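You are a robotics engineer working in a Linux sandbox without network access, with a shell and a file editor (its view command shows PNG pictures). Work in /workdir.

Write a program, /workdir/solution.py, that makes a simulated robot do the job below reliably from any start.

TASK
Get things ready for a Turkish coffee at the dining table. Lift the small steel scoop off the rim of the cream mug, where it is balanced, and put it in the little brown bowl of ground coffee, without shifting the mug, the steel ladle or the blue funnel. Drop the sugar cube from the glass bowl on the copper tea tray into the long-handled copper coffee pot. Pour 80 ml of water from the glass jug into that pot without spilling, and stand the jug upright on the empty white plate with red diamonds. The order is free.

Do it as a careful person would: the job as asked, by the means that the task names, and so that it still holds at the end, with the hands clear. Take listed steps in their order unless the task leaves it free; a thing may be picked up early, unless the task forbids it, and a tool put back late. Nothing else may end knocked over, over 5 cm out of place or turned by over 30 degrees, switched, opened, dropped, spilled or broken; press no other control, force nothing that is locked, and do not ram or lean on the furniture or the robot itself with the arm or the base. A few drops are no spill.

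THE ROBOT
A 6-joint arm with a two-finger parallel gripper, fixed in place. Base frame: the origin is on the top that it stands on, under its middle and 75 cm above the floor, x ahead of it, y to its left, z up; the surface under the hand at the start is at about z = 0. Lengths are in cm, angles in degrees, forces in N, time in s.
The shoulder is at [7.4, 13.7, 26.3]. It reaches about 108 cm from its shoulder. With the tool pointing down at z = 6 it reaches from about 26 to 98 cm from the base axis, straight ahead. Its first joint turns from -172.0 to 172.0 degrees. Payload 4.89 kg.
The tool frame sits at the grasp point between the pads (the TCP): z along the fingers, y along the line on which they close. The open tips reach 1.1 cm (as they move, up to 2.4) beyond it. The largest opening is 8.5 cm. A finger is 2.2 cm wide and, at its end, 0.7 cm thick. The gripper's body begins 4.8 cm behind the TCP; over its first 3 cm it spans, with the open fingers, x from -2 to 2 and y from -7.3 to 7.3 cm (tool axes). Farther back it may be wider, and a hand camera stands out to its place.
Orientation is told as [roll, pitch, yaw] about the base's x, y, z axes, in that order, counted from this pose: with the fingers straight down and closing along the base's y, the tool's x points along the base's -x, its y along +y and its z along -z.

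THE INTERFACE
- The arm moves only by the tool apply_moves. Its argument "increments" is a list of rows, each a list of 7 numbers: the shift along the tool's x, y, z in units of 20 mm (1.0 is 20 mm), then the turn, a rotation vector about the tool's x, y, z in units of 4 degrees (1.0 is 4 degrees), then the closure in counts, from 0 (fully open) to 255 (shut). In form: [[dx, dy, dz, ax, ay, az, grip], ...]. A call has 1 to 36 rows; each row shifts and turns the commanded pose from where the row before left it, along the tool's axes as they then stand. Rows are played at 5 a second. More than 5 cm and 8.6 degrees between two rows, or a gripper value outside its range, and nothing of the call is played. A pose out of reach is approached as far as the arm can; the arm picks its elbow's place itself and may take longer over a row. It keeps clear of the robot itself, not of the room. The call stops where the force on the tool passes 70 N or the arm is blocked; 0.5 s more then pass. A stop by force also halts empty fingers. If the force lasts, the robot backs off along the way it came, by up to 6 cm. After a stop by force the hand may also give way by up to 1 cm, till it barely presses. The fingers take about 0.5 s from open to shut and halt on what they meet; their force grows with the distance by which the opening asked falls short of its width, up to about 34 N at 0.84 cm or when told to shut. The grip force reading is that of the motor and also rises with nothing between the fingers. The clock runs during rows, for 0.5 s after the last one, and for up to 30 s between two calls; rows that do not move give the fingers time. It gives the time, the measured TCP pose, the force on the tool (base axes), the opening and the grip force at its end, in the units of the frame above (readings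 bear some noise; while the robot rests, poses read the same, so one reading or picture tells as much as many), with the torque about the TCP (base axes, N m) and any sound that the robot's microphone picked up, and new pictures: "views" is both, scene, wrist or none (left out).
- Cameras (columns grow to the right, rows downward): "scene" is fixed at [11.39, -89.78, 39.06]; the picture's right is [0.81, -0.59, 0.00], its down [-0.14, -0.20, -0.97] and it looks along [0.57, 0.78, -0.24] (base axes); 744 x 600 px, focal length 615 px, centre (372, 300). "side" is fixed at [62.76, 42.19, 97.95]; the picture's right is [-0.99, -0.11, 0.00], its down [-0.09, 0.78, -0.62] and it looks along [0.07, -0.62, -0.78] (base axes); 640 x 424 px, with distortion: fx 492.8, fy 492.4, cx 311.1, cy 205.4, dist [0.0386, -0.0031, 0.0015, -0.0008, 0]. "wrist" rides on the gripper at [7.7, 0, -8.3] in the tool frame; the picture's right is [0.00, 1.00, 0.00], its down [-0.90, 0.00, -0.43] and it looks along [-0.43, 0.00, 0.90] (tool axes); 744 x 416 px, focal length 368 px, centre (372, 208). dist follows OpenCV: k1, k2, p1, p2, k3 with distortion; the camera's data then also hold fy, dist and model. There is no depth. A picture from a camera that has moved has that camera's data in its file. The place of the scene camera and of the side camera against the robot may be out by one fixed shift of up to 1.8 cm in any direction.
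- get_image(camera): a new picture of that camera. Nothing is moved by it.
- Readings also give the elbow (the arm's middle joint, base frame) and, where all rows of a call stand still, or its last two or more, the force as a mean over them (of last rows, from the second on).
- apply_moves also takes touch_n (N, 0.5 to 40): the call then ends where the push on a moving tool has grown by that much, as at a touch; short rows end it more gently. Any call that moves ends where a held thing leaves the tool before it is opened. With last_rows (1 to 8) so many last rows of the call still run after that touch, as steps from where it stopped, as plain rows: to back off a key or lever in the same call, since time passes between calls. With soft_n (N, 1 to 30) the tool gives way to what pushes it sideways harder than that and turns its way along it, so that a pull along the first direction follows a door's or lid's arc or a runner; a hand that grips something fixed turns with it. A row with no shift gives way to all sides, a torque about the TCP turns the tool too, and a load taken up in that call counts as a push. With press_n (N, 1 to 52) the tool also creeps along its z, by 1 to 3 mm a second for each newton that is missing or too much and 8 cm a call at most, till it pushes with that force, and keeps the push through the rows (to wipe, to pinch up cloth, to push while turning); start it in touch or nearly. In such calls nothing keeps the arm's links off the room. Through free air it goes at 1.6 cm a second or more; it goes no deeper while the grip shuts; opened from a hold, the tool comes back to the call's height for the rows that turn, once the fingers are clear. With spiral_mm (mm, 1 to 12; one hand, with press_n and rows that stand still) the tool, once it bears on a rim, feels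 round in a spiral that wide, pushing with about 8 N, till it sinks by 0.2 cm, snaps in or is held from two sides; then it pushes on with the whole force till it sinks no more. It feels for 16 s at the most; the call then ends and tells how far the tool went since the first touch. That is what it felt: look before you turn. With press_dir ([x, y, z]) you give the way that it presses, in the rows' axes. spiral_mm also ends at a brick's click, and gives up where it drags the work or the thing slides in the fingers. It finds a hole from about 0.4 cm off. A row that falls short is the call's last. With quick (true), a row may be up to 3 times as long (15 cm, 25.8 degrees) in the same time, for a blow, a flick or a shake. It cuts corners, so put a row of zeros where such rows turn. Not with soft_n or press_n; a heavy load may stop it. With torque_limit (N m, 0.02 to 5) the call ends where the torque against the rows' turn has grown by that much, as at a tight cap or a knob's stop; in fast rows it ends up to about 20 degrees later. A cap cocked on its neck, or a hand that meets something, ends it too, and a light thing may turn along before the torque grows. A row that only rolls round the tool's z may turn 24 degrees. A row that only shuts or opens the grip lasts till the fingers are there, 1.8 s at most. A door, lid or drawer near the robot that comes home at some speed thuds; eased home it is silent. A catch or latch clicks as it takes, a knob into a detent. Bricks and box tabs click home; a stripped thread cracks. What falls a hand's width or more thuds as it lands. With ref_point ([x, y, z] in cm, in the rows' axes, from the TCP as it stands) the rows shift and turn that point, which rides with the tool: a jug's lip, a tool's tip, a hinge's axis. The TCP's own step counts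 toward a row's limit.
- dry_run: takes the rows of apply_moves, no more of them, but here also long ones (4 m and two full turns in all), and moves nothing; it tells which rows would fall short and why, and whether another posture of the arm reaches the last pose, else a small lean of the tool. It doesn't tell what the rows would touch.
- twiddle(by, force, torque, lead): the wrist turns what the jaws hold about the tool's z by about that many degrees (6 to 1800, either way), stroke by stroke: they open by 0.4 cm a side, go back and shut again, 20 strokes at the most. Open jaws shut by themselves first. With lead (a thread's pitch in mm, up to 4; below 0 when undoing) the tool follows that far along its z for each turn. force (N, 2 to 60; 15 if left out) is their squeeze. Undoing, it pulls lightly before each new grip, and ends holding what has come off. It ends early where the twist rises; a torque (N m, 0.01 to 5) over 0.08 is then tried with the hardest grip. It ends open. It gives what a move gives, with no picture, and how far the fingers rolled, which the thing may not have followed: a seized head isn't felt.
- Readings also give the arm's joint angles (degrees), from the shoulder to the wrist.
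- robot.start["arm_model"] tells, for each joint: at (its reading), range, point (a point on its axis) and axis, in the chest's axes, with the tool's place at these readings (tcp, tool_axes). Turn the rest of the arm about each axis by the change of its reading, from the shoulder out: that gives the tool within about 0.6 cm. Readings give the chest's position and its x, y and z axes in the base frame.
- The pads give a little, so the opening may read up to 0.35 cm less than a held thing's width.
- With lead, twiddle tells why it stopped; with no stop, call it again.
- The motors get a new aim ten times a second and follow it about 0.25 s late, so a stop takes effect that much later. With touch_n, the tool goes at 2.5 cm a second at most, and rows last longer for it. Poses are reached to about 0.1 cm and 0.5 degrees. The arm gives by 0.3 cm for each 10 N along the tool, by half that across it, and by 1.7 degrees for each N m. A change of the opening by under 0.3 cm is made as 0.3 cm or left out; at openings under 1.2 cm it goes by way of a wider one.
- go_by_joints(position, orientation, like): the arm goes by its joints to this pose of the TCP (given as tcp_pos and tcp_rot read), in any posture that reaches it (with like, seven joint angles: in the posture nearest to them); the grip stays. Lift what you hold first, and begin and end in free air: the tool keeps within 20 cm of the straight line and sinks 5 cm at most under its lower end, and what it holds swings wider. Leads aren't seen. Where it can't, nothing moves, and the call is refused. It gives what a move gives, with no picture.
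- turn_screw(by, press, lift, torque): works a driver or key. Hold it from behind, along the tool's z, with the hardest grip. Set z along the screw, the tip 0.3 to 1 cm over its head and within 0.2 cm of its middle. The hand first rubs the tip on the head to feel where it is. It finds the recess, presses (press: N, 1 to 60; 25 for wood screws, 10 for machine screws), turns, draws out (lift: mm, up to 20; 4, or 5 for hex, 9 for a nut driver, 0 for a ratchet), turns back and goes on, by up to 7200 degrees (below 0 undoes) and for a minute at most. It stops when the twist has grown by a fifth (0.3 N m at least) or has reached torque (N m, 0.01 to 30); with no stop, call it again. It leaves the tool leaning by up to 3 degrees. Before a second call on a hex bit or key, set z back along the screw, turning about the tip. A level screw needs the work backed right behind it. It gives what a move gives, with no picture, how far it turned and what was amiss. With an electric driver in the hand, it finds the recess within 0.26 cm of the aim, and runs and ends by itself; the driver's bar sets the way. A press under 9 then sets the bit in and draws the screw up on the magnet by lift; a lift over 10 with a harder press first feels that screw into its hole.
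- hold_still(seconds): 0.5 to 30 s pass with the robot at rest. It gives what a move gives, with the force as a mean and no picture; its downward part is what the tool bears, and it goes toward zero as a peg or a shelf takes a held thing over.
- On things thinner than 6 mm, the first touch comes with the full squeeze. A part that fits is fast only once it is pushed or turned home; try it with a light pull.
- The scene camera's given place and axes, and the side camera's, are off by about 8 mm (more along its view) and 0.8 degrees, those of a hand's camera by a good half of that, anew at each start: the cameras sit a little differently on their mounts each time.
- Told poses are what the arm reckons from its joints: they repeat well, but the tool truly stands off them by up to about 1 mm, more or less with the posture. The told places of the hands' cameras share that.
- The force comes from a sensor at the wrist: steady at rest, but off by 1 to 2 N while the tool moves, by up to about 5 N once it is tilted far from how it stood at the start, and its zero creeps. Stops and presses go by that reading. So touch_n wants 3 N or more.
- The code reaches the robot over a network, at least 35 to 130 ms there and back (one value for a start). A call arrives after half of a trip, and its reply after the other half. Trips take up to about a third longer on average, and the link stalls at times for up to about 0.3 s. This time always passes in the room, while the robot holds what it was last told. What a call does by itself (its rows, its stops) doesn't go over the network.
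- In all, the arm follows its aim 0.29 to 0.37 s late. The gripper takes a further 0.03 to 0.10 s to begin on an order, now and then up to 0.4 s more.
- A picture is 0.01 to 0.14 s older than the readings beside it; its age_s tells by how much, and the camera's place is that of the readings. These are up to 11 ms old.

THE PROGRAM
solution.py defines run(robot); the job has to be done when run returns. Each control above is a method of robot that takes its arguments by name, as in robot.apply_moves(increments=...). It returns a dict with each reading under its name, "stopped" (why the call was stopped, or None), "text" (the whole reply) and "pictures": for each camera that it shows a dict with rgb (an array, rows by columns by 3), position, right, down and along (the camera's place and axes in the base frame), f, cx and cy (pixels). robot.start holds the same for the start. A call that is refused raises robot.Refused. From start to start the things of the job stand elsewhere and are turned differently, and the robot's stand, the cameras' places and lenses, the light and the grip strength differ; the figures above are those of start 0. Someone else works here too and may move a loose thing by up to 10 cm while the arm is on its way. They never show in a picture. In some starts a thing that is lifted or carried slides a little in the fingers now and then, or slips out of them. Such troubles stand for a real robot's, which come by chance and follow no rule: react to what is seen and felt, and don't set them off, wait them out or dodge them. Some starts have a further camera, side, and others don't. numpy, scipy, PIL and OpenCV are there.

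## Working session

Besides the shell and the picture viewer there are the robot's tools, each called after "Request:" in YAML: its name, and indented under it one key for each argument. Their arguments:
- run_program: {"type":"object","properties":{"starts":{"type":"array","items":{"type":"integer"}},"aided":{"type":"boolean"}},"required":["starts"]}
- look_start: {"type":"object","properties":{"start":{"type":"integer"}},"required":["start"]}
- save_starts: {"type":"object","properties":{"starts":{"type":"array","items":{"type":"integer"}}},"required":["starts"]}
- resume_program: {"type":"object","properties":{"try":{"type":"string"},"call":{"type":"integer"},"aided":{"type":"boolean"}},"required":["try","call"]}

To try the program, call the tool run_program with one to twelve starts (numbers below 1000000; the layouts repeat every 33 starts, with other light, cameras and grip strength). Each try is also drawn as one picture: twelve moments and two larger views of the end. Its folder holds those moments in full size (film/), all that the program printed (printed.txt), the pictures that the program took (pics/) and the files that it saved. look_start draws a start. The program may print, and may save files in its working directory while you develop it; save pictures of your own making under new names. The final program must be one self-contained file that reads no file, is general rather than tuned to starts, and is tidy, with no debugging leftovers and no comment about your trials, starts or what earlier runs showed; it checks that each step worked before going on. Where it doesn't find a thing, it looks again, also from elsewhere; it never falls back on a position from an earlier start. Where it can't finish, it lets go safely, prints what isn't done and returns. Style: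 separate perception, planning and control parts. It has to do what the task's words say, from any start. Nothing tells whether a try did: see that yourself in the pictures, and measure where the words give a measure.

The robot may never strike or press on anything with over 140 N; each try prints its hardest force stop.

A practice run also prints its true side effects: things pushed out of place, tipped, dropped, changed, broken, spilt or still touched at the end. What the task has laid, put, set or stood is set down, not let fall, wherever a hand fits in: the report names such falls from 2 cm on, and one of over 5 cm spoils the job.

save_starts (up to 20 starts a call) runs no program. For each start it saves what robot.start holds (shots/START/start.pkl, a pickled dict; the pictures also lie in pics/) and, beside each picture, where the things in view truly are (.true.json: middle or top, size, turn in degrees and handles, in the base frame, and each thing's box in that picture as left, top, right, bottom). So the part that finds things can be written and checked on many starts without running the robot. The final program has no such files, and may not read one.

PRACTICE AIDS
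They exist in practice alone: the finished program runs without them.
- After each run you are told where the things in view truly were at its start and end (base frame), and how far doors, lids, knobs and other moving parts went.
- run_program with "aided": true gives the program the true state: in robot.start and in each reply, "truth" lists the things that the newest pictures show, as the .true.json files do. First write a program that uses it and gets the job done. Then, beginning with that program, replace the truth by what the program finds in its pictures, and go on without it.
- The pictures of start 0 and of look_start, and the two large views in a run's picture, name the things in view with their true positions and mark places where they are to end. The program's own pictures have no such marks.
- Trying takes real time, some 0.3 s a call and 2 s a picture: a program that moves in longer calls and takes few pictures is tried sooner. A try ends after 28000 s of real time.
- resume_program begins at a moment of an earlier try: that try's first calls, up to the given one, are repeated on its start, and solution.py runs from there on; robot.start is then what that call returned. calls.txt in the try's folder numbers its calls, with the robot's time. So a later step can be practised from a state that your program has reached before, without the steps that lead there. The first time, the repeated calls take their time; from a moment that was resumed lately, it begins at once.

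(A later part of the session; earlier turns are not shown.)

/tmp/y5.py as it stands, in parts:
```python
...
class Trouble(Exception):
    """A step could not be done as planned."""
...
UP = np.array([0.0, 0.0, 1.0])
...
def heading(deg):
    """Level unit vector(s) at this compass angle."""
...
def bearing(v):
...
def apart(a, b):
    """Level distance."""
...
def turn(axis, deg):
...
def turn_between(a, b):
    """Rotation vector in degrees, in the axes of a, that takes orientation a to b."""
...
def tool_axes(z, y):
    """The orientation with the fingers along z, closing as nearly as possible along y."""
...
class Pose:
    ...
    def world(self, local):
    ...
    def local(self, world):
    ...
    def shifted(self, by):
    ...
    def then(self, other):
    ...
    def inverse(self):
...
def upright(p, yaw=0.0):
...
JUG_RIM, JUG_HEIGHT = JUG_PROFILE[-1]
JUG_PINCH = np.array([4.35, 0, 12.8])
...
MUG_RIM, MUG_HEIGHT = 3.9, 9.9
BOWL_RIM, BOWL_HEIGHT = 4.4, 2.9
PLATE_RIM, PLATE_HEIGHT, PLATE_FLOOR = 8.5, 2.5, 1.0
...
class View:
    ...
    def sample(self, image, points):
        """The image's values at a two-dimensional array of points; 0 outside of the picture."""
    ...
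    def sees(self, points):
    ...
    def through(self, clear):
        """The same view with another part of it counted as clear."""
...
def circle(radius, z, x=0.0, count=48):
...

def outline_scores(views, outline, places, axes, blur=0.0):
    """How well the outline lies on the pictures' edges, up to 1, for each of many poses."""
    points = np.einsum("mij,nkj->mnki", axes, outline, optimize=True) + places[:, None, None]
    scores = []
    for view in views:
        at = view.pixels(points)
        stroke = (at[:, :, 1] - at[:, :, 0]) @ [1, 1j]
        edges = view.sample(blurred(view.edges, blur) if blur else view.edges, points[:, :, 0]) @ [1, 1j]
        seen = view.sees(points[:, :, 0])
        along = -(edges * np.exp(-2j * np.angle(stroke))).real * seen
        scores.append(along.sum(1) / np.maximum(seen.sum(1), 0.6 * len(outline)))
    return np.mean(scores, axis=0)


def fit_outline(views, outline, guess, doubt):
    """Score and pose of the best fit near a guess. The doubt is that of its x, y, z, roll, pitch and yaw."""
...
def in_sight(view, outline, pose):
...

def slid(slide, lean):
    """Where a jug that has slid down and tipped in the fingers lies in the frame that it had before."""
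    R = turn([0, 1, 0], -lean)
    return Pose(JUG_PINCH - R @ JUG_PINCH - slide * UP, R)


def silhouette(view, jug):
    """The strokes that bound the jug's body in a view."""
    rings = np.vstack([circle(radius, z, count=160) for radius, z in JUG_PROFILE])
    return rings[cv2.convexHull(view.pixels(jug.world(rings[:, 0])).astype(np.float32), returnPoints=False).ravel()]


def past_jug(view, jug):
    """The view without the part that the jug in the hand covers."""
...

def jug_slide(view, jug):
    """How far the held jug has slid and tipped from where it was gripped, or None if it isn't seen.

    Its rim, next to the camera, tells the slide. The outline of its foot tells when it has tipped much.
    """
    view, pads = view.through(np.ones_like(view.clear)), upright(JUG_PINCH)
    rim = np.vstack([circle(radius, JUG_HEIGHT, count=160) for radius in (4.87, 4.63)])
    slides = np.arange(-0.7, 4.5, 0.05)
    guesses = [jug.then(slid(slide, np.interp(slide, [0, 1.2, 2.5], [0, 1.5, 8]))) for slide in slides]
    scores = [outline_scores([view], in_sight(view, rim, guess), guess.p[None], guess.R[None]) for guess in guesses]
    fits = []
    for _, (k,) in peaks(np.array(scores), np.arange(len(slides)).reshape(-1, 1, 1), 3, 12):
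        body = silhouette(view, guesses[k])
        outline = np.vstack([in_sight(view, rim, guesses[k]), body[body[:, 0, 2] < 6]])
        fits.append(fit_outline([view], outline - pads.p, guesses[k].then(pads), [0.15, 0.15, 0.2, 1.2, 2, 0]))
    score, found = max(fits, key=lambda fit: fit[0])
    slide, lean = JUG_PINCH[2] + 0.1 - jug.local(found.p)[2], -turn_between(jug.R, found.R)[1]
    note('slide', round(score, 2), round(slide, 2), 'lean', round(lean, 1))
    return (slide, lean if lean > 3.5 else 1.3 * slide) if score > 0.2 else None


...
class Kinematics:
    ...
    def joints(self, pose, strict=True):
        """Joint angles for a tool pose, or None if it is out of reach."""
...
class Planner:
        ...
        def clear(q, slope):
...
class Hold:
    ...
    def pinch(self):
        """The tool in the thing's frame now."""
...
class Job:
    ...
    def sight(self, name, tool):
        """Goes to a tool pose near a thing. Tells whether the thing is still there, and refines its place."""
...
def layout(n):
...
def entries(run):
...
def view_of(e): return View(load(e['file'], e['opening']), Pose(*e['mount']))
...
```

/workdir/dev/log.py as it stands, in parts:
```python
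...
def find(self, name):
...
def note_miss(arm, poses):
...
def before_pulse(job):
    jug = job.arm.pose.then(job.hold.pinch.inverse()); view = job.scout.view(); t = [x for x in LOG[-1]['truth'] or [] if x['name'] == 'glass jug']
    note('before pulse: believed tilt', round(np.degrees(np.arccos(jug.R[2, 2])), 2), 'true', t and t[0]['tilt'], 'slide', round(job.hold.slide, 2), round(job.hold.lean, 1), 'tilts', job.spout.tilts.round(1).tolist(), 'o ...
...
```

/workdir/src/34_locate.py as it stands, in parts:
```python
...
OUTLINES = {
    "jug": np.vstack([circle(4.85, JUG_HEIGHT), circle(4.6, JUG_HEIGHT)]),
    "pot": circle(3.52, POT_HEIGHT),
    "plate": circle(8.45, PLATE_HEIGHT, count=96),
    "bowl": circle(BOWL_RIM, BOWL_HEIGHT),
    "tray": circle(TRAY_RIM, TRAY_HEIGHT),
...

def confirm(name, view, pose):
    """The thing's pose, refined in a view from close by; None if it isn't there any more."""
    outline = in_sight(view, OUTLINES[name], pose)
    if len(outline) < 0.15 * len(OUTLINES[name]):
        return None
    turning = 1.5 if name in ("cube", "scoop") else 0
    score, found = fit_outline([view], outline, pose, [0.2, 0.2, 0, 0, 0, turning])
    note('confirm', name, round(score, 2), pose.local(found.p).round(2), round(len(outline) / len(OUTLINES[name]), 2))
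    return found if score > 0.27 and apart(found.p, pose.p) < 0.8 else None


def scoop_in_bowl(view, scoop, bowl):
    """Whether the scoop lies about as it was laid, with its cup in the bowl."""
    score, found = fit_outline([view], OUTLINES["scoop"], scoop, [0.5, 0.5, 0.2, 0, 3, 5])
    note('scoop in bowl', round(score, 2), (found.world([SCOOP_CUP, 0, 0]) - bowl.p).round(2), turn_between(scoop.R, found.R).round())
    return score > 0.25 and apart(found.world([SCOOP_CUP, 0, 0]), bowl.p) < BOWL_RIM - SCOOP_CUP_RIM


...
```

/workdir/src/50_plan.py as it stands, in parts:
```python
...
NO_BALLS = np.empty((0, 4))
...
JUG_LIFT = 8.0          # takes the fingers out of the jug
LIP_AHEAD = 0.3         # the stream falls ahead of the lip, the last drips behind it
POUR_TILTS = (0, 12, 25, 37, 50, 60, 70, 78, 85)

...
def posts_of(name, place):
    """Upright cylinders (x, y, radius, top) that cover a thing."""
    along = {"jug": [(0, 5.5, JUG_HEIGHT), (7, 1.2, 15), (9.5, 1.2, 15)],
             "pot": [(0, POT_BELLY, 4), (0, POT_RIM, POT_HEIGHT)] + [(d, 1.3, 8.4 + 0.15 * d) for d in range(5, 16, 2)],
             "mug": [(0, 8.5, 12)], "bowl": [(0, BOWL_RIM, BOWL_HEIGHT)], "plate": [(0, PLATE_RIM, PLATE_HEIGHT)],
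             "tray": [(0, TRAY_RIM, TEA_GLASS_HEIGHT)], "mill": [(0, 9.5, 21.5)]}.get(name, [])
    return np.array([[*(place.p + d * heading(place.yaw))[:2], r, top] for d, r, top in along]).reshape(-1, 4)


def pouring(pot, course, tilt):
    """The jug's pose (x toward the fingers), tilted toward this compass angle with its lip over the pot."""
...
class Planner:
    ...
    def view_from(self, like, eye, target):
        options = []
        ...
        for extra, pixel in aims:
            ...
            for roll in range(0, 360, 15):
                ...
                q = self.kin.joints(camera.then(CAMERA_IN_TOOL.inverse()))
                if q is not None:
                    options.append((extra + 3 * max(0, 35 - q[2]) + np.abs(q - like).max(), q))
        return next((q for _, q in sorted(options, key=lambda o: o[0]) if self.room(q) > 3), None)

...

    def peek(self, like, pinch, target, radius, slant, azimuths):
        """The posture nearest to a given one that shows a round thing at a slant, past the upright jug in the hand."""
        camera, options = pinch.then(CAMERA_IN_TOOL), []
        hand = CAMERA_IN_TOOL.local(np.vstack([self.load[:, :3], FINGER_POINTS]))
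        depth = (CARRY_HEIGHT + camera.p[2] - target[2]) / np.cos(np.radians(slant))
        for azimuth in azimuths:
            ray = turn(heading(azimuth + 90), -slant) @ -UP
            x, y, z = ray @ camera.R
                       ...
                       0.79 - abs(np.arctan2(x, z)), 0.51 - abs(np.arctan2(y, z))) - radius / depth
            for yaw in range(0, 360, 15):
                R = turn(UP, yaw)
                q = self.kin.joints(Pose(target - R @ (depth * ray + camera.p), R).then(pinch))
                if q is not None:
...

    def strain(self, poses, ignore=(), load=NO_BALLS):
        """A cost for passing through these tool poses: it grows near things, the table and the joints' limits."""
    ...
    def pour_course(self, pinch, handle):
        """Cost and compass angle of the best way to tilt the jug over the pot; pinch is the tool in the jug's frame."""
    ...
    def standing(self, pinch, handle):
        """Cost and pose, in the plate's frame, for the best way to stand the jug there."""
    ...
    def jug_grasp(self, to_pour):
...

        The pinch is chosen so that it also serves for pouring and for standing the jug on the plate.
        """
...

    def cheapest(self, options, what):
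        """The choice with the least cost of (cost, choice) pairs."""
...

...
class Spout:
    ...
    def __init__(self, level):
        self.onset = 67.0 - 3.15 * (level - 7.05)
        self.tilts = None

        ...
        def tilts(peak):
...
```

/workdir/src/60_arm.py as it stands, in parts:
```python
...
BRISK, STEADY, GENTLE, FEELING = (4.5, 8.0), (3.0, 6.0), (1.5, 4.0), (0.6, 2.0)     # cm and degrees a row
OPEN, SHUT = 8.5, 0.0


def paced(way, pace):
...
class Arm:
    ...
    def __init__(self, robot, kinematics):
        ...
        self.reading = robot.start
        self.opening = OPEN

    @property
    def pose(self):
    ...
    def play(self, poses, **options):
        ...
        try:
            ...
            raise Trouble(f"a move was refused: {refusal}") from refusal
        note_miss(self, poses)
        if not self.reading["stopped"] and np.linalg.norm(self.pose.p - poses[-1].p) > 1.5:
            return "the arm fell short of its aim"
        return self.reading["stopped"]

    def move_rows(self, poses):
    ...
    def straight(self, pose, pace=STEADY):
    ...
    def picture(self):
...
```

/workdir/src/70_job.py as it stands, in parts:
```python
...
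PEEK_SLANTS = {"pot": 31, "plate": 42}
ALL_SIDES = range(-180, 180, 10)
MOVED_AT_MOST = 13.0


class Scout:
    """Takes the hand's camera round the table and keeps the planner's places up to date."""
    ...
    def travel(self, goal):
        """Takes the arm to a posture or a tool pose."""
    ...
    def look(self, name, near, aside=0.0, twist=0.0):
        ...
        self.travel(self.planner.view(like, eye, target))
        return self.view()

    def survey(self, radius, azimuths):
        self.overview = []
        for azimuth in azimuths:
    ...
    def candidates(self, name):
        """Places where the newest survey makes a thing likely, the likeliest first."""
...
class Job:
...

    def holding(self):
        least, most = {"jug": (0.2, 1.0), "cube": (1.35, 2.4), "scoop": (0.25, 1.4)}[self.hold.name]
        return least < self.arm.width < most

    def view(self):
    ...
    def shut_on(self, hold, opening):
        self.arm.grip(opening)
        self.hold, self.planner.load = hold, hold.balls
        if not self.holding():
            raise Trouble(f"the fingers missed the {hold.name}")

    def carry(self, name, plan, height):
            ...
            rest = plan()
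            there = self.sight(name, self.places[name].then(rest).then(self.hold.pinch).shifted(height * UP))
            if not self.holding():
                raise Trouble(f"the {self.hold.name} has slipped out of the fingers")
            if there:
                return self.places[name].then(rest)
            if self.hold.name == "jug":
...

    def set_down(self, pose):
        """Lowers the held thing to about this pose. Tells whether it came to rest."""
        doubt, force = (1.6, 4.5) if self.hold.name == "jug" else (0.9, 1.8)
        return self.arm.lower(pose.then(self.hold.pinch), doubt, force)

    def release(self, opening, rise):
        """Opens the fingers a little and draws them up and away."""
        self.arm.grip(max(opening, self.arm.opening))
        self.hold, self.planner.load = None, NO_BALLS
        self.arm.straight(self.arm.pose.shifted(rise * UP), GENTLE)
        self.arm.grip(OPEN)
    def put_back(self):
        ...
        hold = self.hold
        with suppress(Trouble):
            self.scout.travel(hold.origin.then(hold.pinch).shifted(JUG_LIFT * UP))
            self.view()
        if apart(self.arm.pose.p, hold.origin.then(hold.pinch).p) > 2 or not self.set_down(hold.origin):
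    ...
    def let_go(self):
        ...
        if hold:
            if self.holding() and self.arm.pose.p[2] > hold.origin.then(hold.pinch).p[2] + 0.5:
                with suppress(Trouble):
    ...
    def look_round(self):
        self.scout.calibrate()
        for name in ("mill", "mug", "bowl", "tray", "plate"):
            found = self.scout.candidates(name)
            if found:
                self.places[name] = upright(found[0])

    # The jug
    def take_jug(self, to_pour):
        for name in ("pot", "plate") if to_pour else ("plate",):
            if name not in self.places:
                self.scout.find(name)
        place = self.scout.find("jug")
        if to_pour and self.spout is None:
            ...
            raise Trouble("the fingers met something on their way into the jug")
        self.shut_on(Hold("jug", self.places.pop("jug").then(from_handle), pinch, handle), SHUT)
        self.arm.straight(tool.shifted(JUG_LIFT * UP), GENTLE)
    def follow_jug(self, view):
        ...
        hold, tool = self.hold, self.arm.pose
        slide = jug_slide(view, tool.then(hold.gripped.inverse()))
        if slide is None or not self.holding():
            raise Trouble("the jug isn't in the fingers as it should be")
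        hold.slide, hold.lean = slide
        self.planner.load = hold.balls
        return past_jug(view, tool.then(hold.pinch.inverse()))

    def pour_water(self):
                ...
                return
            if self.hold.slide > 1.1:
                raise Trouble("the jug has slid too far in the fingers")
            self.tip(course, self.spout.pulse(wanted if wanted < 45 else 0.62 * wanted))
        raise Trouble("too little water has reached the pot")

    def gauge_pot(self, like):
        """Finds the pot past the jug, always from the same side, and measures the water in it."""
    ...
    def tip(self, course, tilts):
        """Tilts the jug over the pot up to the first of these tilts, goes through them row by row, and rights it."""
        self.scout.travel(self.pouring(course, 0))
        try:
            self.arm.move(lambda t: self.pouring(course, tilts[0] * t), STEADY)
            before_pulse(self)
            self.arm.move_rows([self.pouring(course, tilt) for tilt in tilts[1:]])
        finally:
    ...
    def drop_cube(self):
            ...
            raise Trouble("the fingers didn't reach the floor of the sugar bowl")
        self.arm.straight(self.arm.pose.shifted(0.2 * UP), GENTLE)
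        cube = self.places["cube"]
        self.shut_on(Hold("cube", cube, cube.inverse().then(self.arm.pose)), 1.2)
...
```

View /workdir/v/a.png

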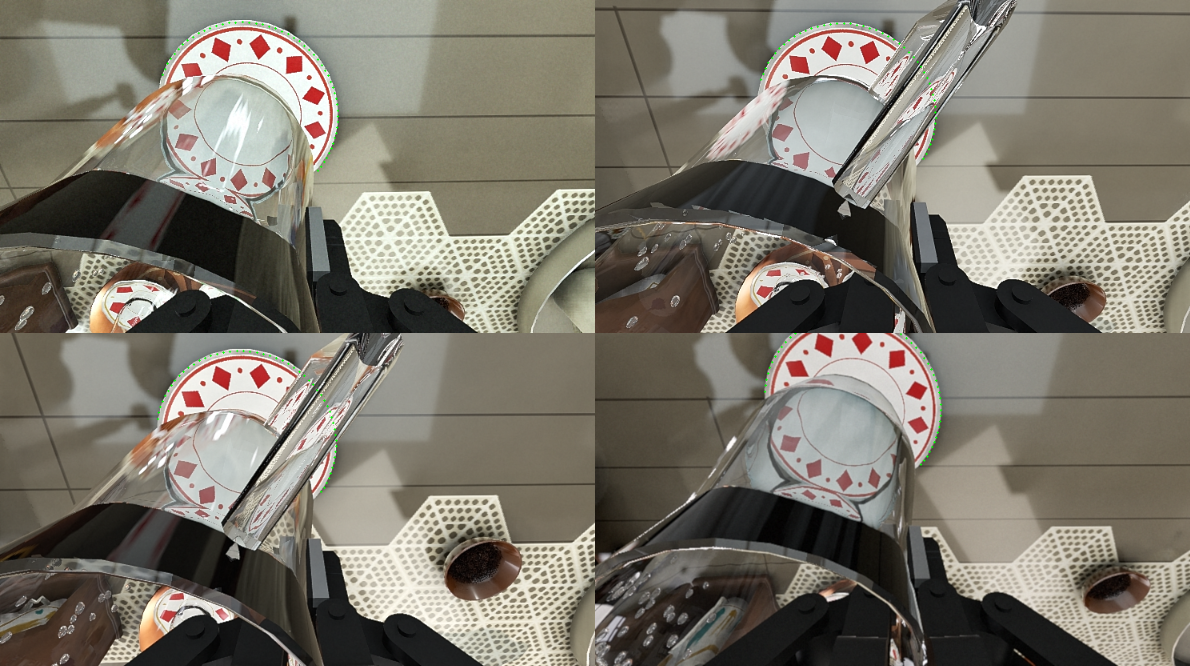

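```bash
cd /workdir; cat > /tmp/x5.py <<'E'
for s in (6,11,14):
    e=[e for e in entries(f'018_start{s}') if 'sight' in e['tag'] and e['hold'] and e['hold'][0]=='jug'][0]; v=view_of(e); T=layout(s)['plate']
    rs=np.arange(4,9.01,0.1); a=bearing(T.p-e['tool'].p); 
    angs=np.array([x for x in range(0,360,3)])
    v=past_jug(v,e['tool'].then(Pose(*e['hold'][1:3]).inverse()))
    pts=T.p+rs[:,None,None]*heading(angs)+np.interp(rs,[5,8.5],[1,2.5])[:,None,None]*UP; ok=v.sees(pts)
    print(s,' '.join(f"{r:.1f}:{np.median(x[k]):.2f}/{np.median(l[k]):.1f}" for r,x,l,k in zip(rs,v.sample(v.redness,pts),v.sample(v.light,pts),ok) if k.sum()>10 and r>7))
E
./mk.sh /tmp/y5.py dev/truth.py dev/load.py dev/logs.py /tmp/x5.py; python3 /tmp/y5.py
python3 - <<'E'
s=open('/workdir/src/34_locate.py').read()
a=s.index("def slid(slide, lean):"); b=s.index("def silhouette")
s=s[:a]+'''def slid(slide, lean):
    """Where a jug that has slid down and tipped in the fingers lies in the frame that it had before."""
    R = turn([0, 1, 0], -lean)
    return Pose(JUG_PINCH - R @ (JUG_PINCH + slide * UP), R)


'''+s[b:]
a=s.index("def jug_slide")
s=s[:a]+'''def jug_slide(view, jug):
    """How far the held jug has slid and tipped from where it was gripped, or None if it isn't seen.

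    Its rim, next to the camera, tells the slide. The outline of its foot tells when it has tipped much.
    """
    view, pads, fits = view.through(np.ones_like(view.clear)), jug.world(JUG_PINCH), []
    rim = np.vstack([circle(radius, JUG_HEIGHT, count=160) for radius in (4.87, 4.63)])
    for slides, leans in (((-0.6, 0.6), [0]), ((0.6, 1.8), [1.5]), ((1.8, 6.5), range(2, 17, 2))):
        guesses = [jug.then(slid(slide, lean)) for slide in np.arange(*slides, 0.06) for lean in leans]
        places, axes = np.array([guess.p for guess in guesses]), np.array([guess.R for guess in guesses])
        guess = guesses[np.argmax(outline_scores([view], rim, places, axes, 1.0, least=0.12))]
        body, pivot = silhouette(view, guess), guess.local(pads)
        outline = np.vstack([in_sight(view, rim, guess), body[body[:, 0, 2] < 6]])
        score, found = fit_outline([view], outline - pivot, Pose(pads, guess.R), [0.15, 0.15, 0.2, 1.2, 2, 0])
        fits.append((score, found.then(upright(-pivot))))
    score, found = max(fits, key=lambda fit: fit[0])
    slide, lean = found.local(pads)[2] - JUG_PINCH[2] + 0.1, -turn_between(jug.R, found.R)[1]
    note('slide', round(score, 2), round(slide, 2), 'lean', round(lean, 1), [round(f[0], 2) for f in fits])
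    return (slide, lean if slide > 1.5 else 1.3 * slide) if score > 0.25 else None
'''
open('/workdir/src/34_locate.py','w').write(s)
s=open('/workdir/src/32_outline.py').read()
s=s.replace('''def outline_scores(views, outline, places, axes, blur=0.0):
    """How well the outline lies on the pictures' edges, up to 1, for each of many poses."""''','''def outline_scores(views, outline, places, axes, blur=0.0, least=0.6):
    """How well the outline lies on the pictures' edges, up to 1, for many poses; the least share should be in sight."""''').replace("0.6 * len(outline)","least * len(outline)")
open('/workdir/src/32_outline.py','w').write(s)
E
cat > /tmp/x6.py <<'E'
N=[]
def note(*a): N.append(a)
for run in sys.argv[1:]:
    grip=None; out=[]
    for e in entries(run):
        if not (e['hold'] and e['hold'][0]=='jug'): grip=None; continue
        t=[x for x in e['truth'] if x['name']=='glass jug']
        if not t or e['opening']<0.1: continue
        R=e['hold'][2]; side=np.sign(R[0,1]); pitch=min((0,7,-7,13,-13),key=lambda p:np.linalg.norm((turn([0, 1, 0], -1) @ turn([1, 0, 0], p) @ tool_axes(-UP, np.array([side, 0, 0.0])))[1]-R[1]))
        R = turn([0, 1, 0], -1) @ turn([1, 0, 0], pitch) @ tool_axes(-UP, np.array([side, 0, 0.0])); pinch = Pose(JUG_PINCH - 0.5 * (UP + R[:, 2]), R)
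        jug=e['tool'].then(pinch.inverse()); true=8.5-jug.local(t[0]['centre'])[2]
        if true<2 and (e['n']%3 or len(out)>7): continue
        N.clear(); r=jug_slide(view_of(e),jug)
        out.append(f"{'c' if e['hold'][3]*side>0 else 'f'}{pitch*side:.0f}{'T' if t[0]['tilt']>30 else ''} {true:.1f}>{N[0][2]:.1f}({N[0][1]},{N[0][4]:.0f})"+(str(N[0][5]) if abs(true-N[0][2])>0.6 else ''))
    print(run,' | '.join(out))
E
./mk.sh /tmp/y6.py dev/truth.py dev/load.py dev/logs.py /tmp/x6.py; (python3 /tmp/y6.py 018_start{6,8,10,11,12,14} > /tmp/o1 & python3 /tmp/y6.py 018_start{38,40,46,56,60,62} > /tmp/o2; wait); cat /tmp/o1 /tmp/o2
```

```text
6 7.1:0.04/0.1 7.2:-0.00/0.1 7.3:-0.01/0.1 7.4:-0.01/0.1 7.5:-0.01/0.1 7.6:-0.01/0.1 7.7:0.02/0.1 7.8:0.25/-0.1 7.9:0.70/-0.7 8.0:0.66/-0.6 8.1:0.10/-0.0 8.2:0.01/0.0 8.3:-0.00/-0.1 8.4:-0.00/-0.1 8.5:-0.01/-0.1 8.6:-0.02/-0.4 8.7:-0.03/-0.5 8.8:-0.03/-0.5 8.9:-0.03/-0.5 9.0:-0.03/-0.4
11 7.1:0.05/0.2 7.2:0.01/0.2 7.3:0.01/0.2 7.4:0.01/0.2 7.5:0.01/0.2 7.6:0.02/0.2 7.7:0.08/0.2 7.8:0.35/-0.2 7.9:0.65/-0.5 8.0:0.35/-0.2 8.1:0.08/0.1 8.2:0.03/0.0 8.3:0.02/-0.1 8.4:0.02/-0.1 8.5:0.02/-0.2 8.6:0.01/-0.6 8.7:0.02/-0.7 8.8:0.03/-0.7 8.9:0.02/-0.6 9.0:0.03/-0.6
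14 7.1:-0.02/0.1 7.2:-0.02/0.0 7.3:-0.02/0.1 7.4:-0.02/0.1 7.5:-0.00/0.1 7.6:0.04/-0.1 7.7:0.23/-0.3 7.8:0.37/-0.3 7.9:0.08/-0.1 8.0:0.01/-0.0 8.1:-0.00/-0.1 8.2:-0.01/-0.1 8.3:-0.02/-0.0 8.4:-0.02/-0.2 8.5:-0.03/-0.5 8.6:-0.03/-0.5 8.7:-0.02/-0.5 8.8:-0.01/-0.5 8.9:-0.01/-0.4 9.0:-0.01/-0.4
018_start6 f0 -0.0>0.0(0.43,-2) | f0T -0.1>0.1(0.43,-1) | f0 -0.0>-0.1(0.49,-1) | f0T -0.1>0.1(0.44,-2) | f0 -0.0>-0.1(0.54,-1) | f0T -0.1>0.0(0.47,-1) | f0 -0.1>-0.4(0.39,-0) | f0 -0.0>-0.1(0.52,-1)
018_start8 f0 -0.1>0.2(0.48,-1) | f0 1.0>1.2(0.46,1) | c0 -0.1>0.1(0.38,-1) | c0T 0.1>0.5(0.41,-1) | c0 0.8>1.0(0.36,0) | c0 0.8>0.9(0.42,-0) | f0T 0.2>0.4(0.44,-1) | f0 0.6>0.6(0.43,-1)
018_start10 c0 0.0>-0.1(0.42,-1) | c0T -0.1>0.1(0.38,-2) | c0 -0.1>-0.1(0.43,-1) | c0T 0.4>0.7(0.37,-1) | c0 0.5>0.5(0.43,-0) | c0T 0.4>0.8(0.38,-1) | c0 0.5>0.7(0.39,-1) | c0 -0.0>-0.1(0.43,-1) | c0 4.5>4.2(0.37,8) | c0 4.5>4.3(0.37,8) | c0 4.9>4.3(0.35,8)
018_start11 f-7 0.3>0.3(0.5,-0) | f-7 1.2>0.8(0.48,-1)
018_start12 c-13 0.6>0.4(0.33,-0)
018_start14 f0 -0.0>-0.1(0.44,-1) | f0T -0.0>-0.1(0.46,-1) | f0 0.0>-0.1(0.49,-1) | f0T -0.0>-0.0(0.52,-1) | f0 -0.1>-0.1(0.5,-1) | f0T -0.0>-0.0(0.51,-1) | f0 -0.1>-0.1(0.51,-1) | f0 -0.0>0.0(0.52,-1)
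018_start38 f-7 4.7>-0.2(0.29,16)[0.29, 0.21, 0.27] | f-7T 4.7>4.5(0.31,7) | f-7 6.1>5.5(0.32,20)[0.22, 0.14, 0.32] | f-7 6.0>-1.5(0.38,6)[0.38, 0.28, 0.29] | f-7 6.1>5.6(0.31,12) | c-7 1.3>1.2(0.33,-0) | c-7 1.6>1.5(0.37,1) | f-7 0.4>0.2(0.42,-1) | f0 5.0>4.6(0.29,9)
018_start40 c-13 0.8>0.3(0.3,-1)
018_start46 c0 0.0>0.1(0.4,-1) | c0T 0.0>0.1(0.39,-2) | c0 0.0>0.3(0.38,-3) | c0T 0.1>0.1(0.42,-1) | c0 0.1>0.5(0.38,-2) | c0 -0.1>0.2(0.43,-0) | c0T -0.0>-0.0(0.42,-2) | c0 -0.1>0.0(0.42,-2)
018_start56 f0 -0.1>0.1(0.43,-2) | f0 -0.1>0.1(0.46,-1) | f0 -0.0>-0.4(0.44,-1) | f0 -0.2>0.0(0.45,-1) | f0 -0.1>-0.2(0.43,-2) | f0 -0.0>-0.1(0.45,-2) | f0 -0.1>-0.2(0.5,-2) | f0 -0.0>0.1(0.47,-1)
018_start60 f0 -0.0>-0.1(0.44,-1) | f0 -0.0>-0.3(0.6,-0) | f0 -0.0>-0.2(0.51,-1) | c0 -0.1>-1.2(0.31,-9)[0.31, 0.23, 0.21] | c0 -0.1>-0.1(0.32,-5) | c0 -0.1>-0.3(0.28,-1) | c0 -0.0>-0.2(0.28,-1) | c0 0.0>-0.3(0.33,-1)
018_start62 c-13 -0.0>-0.6(0.34,1) | c-13 0.1>0.0(0.26,2)
```

```bash
cd /workdir; python3 - <<'E'
def edit(f, *pairs):
    s=open(f).read()
    for a,b in zip(pairs[::2],pairs[1::2]):
        assert s.count(a)==1,(f,a,s.count(a))
        s=s.replace(a,b)
    open(f,'w').write(s)
def between(f,a,b,new):
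    s=open(f).read(); i=s.index(a); j=s.index(b,i) if b else len(s); open(f,'w').write(s[:i]+new+s[j:])
open('dev/ed.py','w').write('''def edit(f, *pairs):
    s=open(f).read()
    for a,b in zip(pairs[::2],pairs[1::2]):
        assert s.count(a)==1,(f,a,s.count(a))
        s=s.replace(a,b)
    open(f,'w').write(s)
def between(f,a,b,new):
    s=open(f).read(); i=s.index(a); j=s.index(b,i) if b else len(s); open(f,'w').write(s[:i]+new+s[j:])
''')
edit('src/32_outline.py','''"plate": circle(8.45, PLATE_HEIGHT, count=96),''','''"plate": np.vstack([circle(8.55, PLATE_HEIGHT), circle(8.03, 2.3), circle(7.77, 2.2)]),''')
between('src/34_locate.py','def confirm(','def scoop_in_bowl','''def confirm(name, view, pose):
    """The thing's pose, refined in a view from close by; None if it isn't there any more."""
    outline = in_sight(view, OUTLINES[name], pose)
    if len(outline) < 0.15 * len(OUTLINES[name]):
        return None
    turning = 1.5 if name in ("cube", "scoop") else 0
    score, found = fit_outline([view], outline, pose, [0.2, 0.2, 0, 0, 0, turning])
    ends = np.array_split(outline[np.argsort(outline[:, 0, 0])], 3)[::2] if name == "scoop" else []
    scores = [score] + [outline_scores([view], end, found.p[None], found.R[None])[0] for end in ends]
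    note('confirm', name, np.round(scores, 2), pose.local(found.p).round(2), round(len(outline) / len(OUTLINES[name]), 2))
    return found if min(scores) > {"jug": 0.24, "cube": 0.45}.get(name, 0.3) and apart(found.p, pose.p) < 0.8 else None


''')
between('src/34_locate.py','def jug_slide(',None,'''def jug_slide(view, jug, least):
    """How far the held jug has slid (no less than the least) and tipped from where it was gripped, or None.

    Its rim, next to the camera, tells the slide. The outline of its foot tells when it has tipped much.
    """
    view, pads, fits = view.through(np.ones_like(view.clear)), jug.world(JUG_PINCH), []
    rim = np.vstack([circle(radius, JUG_HEIGHT, count=160) for radius in (4.87, 4.63)])
    for low, high, leans in ((-0.6, 0.6, [0]), (0.6, 1.8, [1.5]), (1.8, 6.5, range(2, 17, 2))):
        if high < least:
            continue
        guesses = [jug.then(slid(slide, lean)) for slide in np.arange(max(low, least), high, 0.06) for lean in leans]
        places, axes = np.array([guess.p for guess in guesses]), np.array([guess.R for guess in guesses])
        guess = guesses[np.argmax(outline_scores([view], rim, places, axes, 1.0, least=0.12))]
        body, pivot = silhouette(view, guess), guess.local(pads)
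        outline = np.vstack([in_sight(view, rim, guess), body[body[:, 0, 2] < 6]])
        score, found = fit_outline([view], outline - pivot, Pose(pads, guess.R), [0.15, 0.15, 0.2, 1.2, 2, 0])
        slide = pivot[2] + found.local(pads)[2] - JUG_PINCH[2] + 0.1
        lean = -turn_between(jug.R, found.R)[1]
        note('slide', round(score, 2), round(slide, 2), 'lean', round(lean, 1))
        if score > 0.22 and slide > least - 0.3 and abs(lean - np.mean(leans)) < 5 + np.ptp(leans) / 2:
            fits.append((score, slide, lean if slide > 1.5 else 1.3 * slide))
    return max(fits)[1:] if fits else None
''')
edit('src/50_plan.py','POUR_TILTS = (0, 12, 25, 37, 50, 60, 70, 78, 85)','POUR_TILTS = (0, 12, 25, 37, 50, 60, 67, 74, 80)',
'''             "mug": [(0, 8.5, 12)], "bowl": [(0, BOWL_RIM, BOWL_HEIGHT)], "plate": [(0, PLATE_RIM, PLATE_HEIGHT)],
''','''             "mug": [(-6.5, 1.7, MUG_HEIGHT), (0, 4.8, 11.5), (5.5, 1.2, 11), (7.3, 1.2, 11)],
             "bowl": [(0, BOWL_RIM, BOWL_HEIGHT)], "plate": [(0, PLATE_RIM, PLATE_HEIGHT)],
''',
'''    def peek(self, like, pinch, target, radius, slant, azimuths):
        """The posture nearest to a given one that shows a round thing at a slant, past the upright jug in the hand."""
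''','''    def peek(self, like, pinch, target, radius, slant, sides):
        """The posture nearest to a given one that shows a round thing past the upright jug in the hand.

        The camera looks at this slant, toward one of the compass angles given as sides.
        """
''',
'for azimuth in azimuths:\n            ray','for azimuth in range(0, 360, 10):\n            ray',
'''            for yaw in range(0, 360, 15):
                R = turn(UP, yaw)
                q = self.kin.joints(Pose(target''','''            for side in sides:
                R = turn(UP, side - azimuth)
                q = self.kin.joints(Pose(target''',
'''                if q is not None:
                    options.append((np.abs(q - like).max() + 3 * max(0, 30''','''                if q is not None and free > -0.1:
                    options.append((np.abs(q - like).max() + 3 * max(0, 30''')
between('src/50_plan.py','        The pinch is chosen so','    def cheapest','''        The pinch is chosen so that it also serves for pouring and for standing the jug on the plate. The handle is
        kept on the side away from the camera, and the hand pitches only as far as the rim stays in the picture.
        """
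        place, best = self.places["jug"], (np.inf, None)
        for pitch, side in product((0, 7, -7, 13), (1, -1)):
            R = turn([0, 1, 0], -1) @ turn([side, 0, 0], pitch) @ tool_axes(-UP, np.array([side, 0, 0.0]))
            pinch = Pose(JUG_PINCH - 0.5 * (UP + R[:, 2]), R)
            for extra, handle in ((0, -54 * side), (1, -90 * side), (6, -126 * side)):
                tool = upright(place.p, place.yaw - handle).then(pinch)
                cost = extra + 1.5 * abs(pitch) + self.strain([tool, tool.shifted(JUG_LIFT * UP)], ["jug"])
                if cost < best[0]:
                    cost += self.standing(pinch, handle)[0]
                if cost < best[0] and to_pour:
                    cost += self.pour_course(pinch, handle)[0]
                if cost < best[0]:
                    best = cost, (pinch, handle)
        return self.cheapest([best], "the jug")

''')
edit('src/50_plan.py','self.onset = 67.0 - 3.15 * (level - 7.05)','self.onset = 65.9 - 3.15 * (level - 7.05)')
edit('src/60_arm.py','OPEN, SHUT = 8.5, 0.0\n','OPEN, SHUT = 8.5, 0.0\nANY_WIDTH = (-1.0, 10.0)\n',
'        self.opening = OPEN\n','        self.opening = OPEN\n        self.widths = ANY_WIDTH     # between which the load is held as it should be\n',
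'''        note_miss(self, poses)
''','''        note_miss(self, poses)
        if not self.widths[0] < self.width < self.widths[1]:
            raise Trouble("the load has slipped in the fingers or out of them")
''')
edit('src/70_job.py','ALL_SIDES = range(-180, 180, 10)','ALL_SIDES = range(0, 360, 15)',
'MOVED_AT_MOST = 13.0\n','''MOVED_AT_MOST = 13.0
HELD_WIDTHS = {"jug": (0.39, 1.0), "cube": (1.35, 2.4), "scoop": (0.25, 1.4)}
RIM_WIDTH = 0.15            # a jug that has slid far hangs by its thin rim
''',
'''    def holding(self):
        least, most = {"jug": (0.2, 1.0), "cube": (1.35, 2.4), "scoop": (0.25, 1.4)}[self.hold.name]
        return least < self.arm.width < most
''','''    def holding(self):
        return self.arm.width > (RIM_WIDTH if self.hold.name == "jug" else HELD_WIDTHS[self.hold.name][0])
''',
'''        self.hold, self.planner.load = hold, hold.balls
        if not self.holding():
            raise Trouble(f"the fingers missed the {hold.name}")
''','''        least, most = HELD_WIDTHS[hold.name]
        if not least < self.arm.width < most:
            raise Trouble(f"the fingers missed the {hold.name}")
        self.hold, self.planner.load, self.arm.widths = hold, hold.balls, (least, most)
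        del self.places[hold.name]
''',
'''            there = self.sight(name, self.places[name].then(rest).then(self.hold.pinch).shifted(height * UP))
            if not self.holding():
                raise Trouble(f"the {self.hold.name} has slipped out of the fingers")
            if there:
''','''            if self.sight(name, self.places[name].then(rest).then(self.hold.pinch).shifted(height * UP)):
''',
'(1.6, 4.5) if self.hold.name','(1.2 + 0.25 * self.hold.slide, 4.5) if self.hold.name',
'''        self.arm.grip(max(opening, self.arm.opening))
        self.hold, self.planner.load = None, NO_BALLS
''','''        self.hold, self.planner.load, self.arm.widths = None, NO_BALLS, ANY_WIDTH
        self.arm.grip(max(opening, self.arm.opening))
''',
'''        with suppress(Trouble):
            self.scout.travel(hold.origin.then(hold.pinch).shifted(JUG_LIFT * UP))
''','''        if hold.name == "jug" and self.arm.width < HELD_WIDTHS["jug"][0]:
            hold.slide, hold.lean = max(hold.slide, 4.3), 9.0
            self.planner.load = hold.balls
        self.arm.widths = (self.arm.width / 2, OPEN)
        with suppress(Trouble):
            self.view()
        with suppress(Trouble):
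            self.arm.straight(self.arm.pose.shifted(max(0.0, hold.slide) * UP))
            self.scout.travel(hold.origin.then(hold.pinch).shifted(JUG_LIFT * UP))
''',
'''            if self.holding() and self.arm.pose.p[2] > hold.origin.then(hold.pinch).p[2] + 0.5:''','''            if self.holding() and self.arm.pose.p[2] > hold.origin.then(hold.gripped).p[2] + 0.5:''',
'''        for name in ("mill", "mug", "bowl", "tray", "plate"):
            found = self.scout.candidates(name)
            if found:
                self.places[name] = upright(found[0])
''','''        for name in ("mill", "bowl", "tray"):
            found = self.scout.candidates(name)
            if found:
                self.places[name] = upright(found[0])
        for name in ("scoop", "pot", "plate"):
            self.scout.find(name)
''',
'''        for name in ("pot", "plate") if to_pour else ("plate",):
            if name not in self.places:
                self.scout.find(name)
''','''        for name in ("pot", "plate") if to_pour else ("plate",):
            if name not in self.places:
                self.scout.find(name)
''',
'self.places.pop("jug").then(from_handle)','self.places["jug"].then(from_handle)',
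'''        slide = jug_slide(view, tool.then(hold.gripped.inverse()))
        if slide is None or not self.holding():
            raise Trouble("the jug isn't in the fingers as it should be")
        hold.slide, hold.lean = slide
        self.planner.load = hold.balls
''','''        seen = jug_slide(view, tool.then(hold.gripped.inverse()), hold.slide - 0.6)
        if seen is None:
            raise Trouble("the jug isn't in the fingers as it should be")
        if seen[0] > hold.slide + 0.35:
            hold.slide, hold.lean = seen
            self.planner.load = hold.balls
''',
'''            if self.hold.slide > 1.1:
                raise Trouble("the jug has slid too far in the fingers")
            self.tip(''','''            self.check_slide()
            self.tip(''',
'''    def gauge_pot(self, like):''','''    def check_slide(self):
        if self.hold.slide > 1.15:
            raise Trouble("the jug has slid too far in the fingers to pour from it")

    def gauge_pot(self, like):''',
'''            before_pulse(self)
            self.arm.move_rows(''','''            self.view()
            before_pulse(self)
            self.check_slide()
            self.arm.move_rows(''',
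'''        self.scout.travel(self.pouring(course, 0))
        try:''','''        if tilts.max() > POUR_TILTS[-1]:
            raise Trouble("the jug would have to be tilted too far")
        self.scout.travel(self.pouring(course, 0))
        try:''',
'''        self.arm.straight(self.arm.pose.shifted(0.2 * UP), GENTLE)
        cube = self.places["cube"]''','''        self.arm.straight(self.arm.pose.shifted(0.2 * UP), GENTLE)
        cube = self.places["cube"]''')
edit('dev/log.py',"view = job.scout.view(); t =","t =")
E
grep -n "spout.learn\|spout.pulse\|self.tilts" src/*.py
```

```text
src/50_plan.py:280:        self.tilts = None
src/50_plan.py:298:        self.tilts = tilts(peak)
src/50_plan.py:299:        return self.tilts
src/50_plan.py:303:        tilts, self.tilts = self.tilts, None
src/70_job.py:307:            self.tip(course, self.spout.pulse(wanted if wanted < 45 else 0.62 * wanted))
src/70_job.py:319:            self.spout.learn(water - self.water)Traceback (most recent call last):
  File "<stdin>", line 18, in <module>
  File "<stdin>", line 4, in edit
AssertionError: ('src/32_outline.py', '"plate": circle(8.45, PLATE_HEIGHT, count=96),', 0)
```

```bash
cd /workdir; grep -n '"plate": circle' src/*.py; ls -t /tmp/bash_jobs.$UID/ | head -3; ls /tmp/bash_jobs.$UID/$(ls -t /tmp/bash_jobs.$UID/ | sed -n 2p)
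```

```text
src/34_locate.py:12:    "plate": circle(8.45, PLATE_HEIGHT, count=96),
87390dc9d7f2
87390dc9d7f2
```

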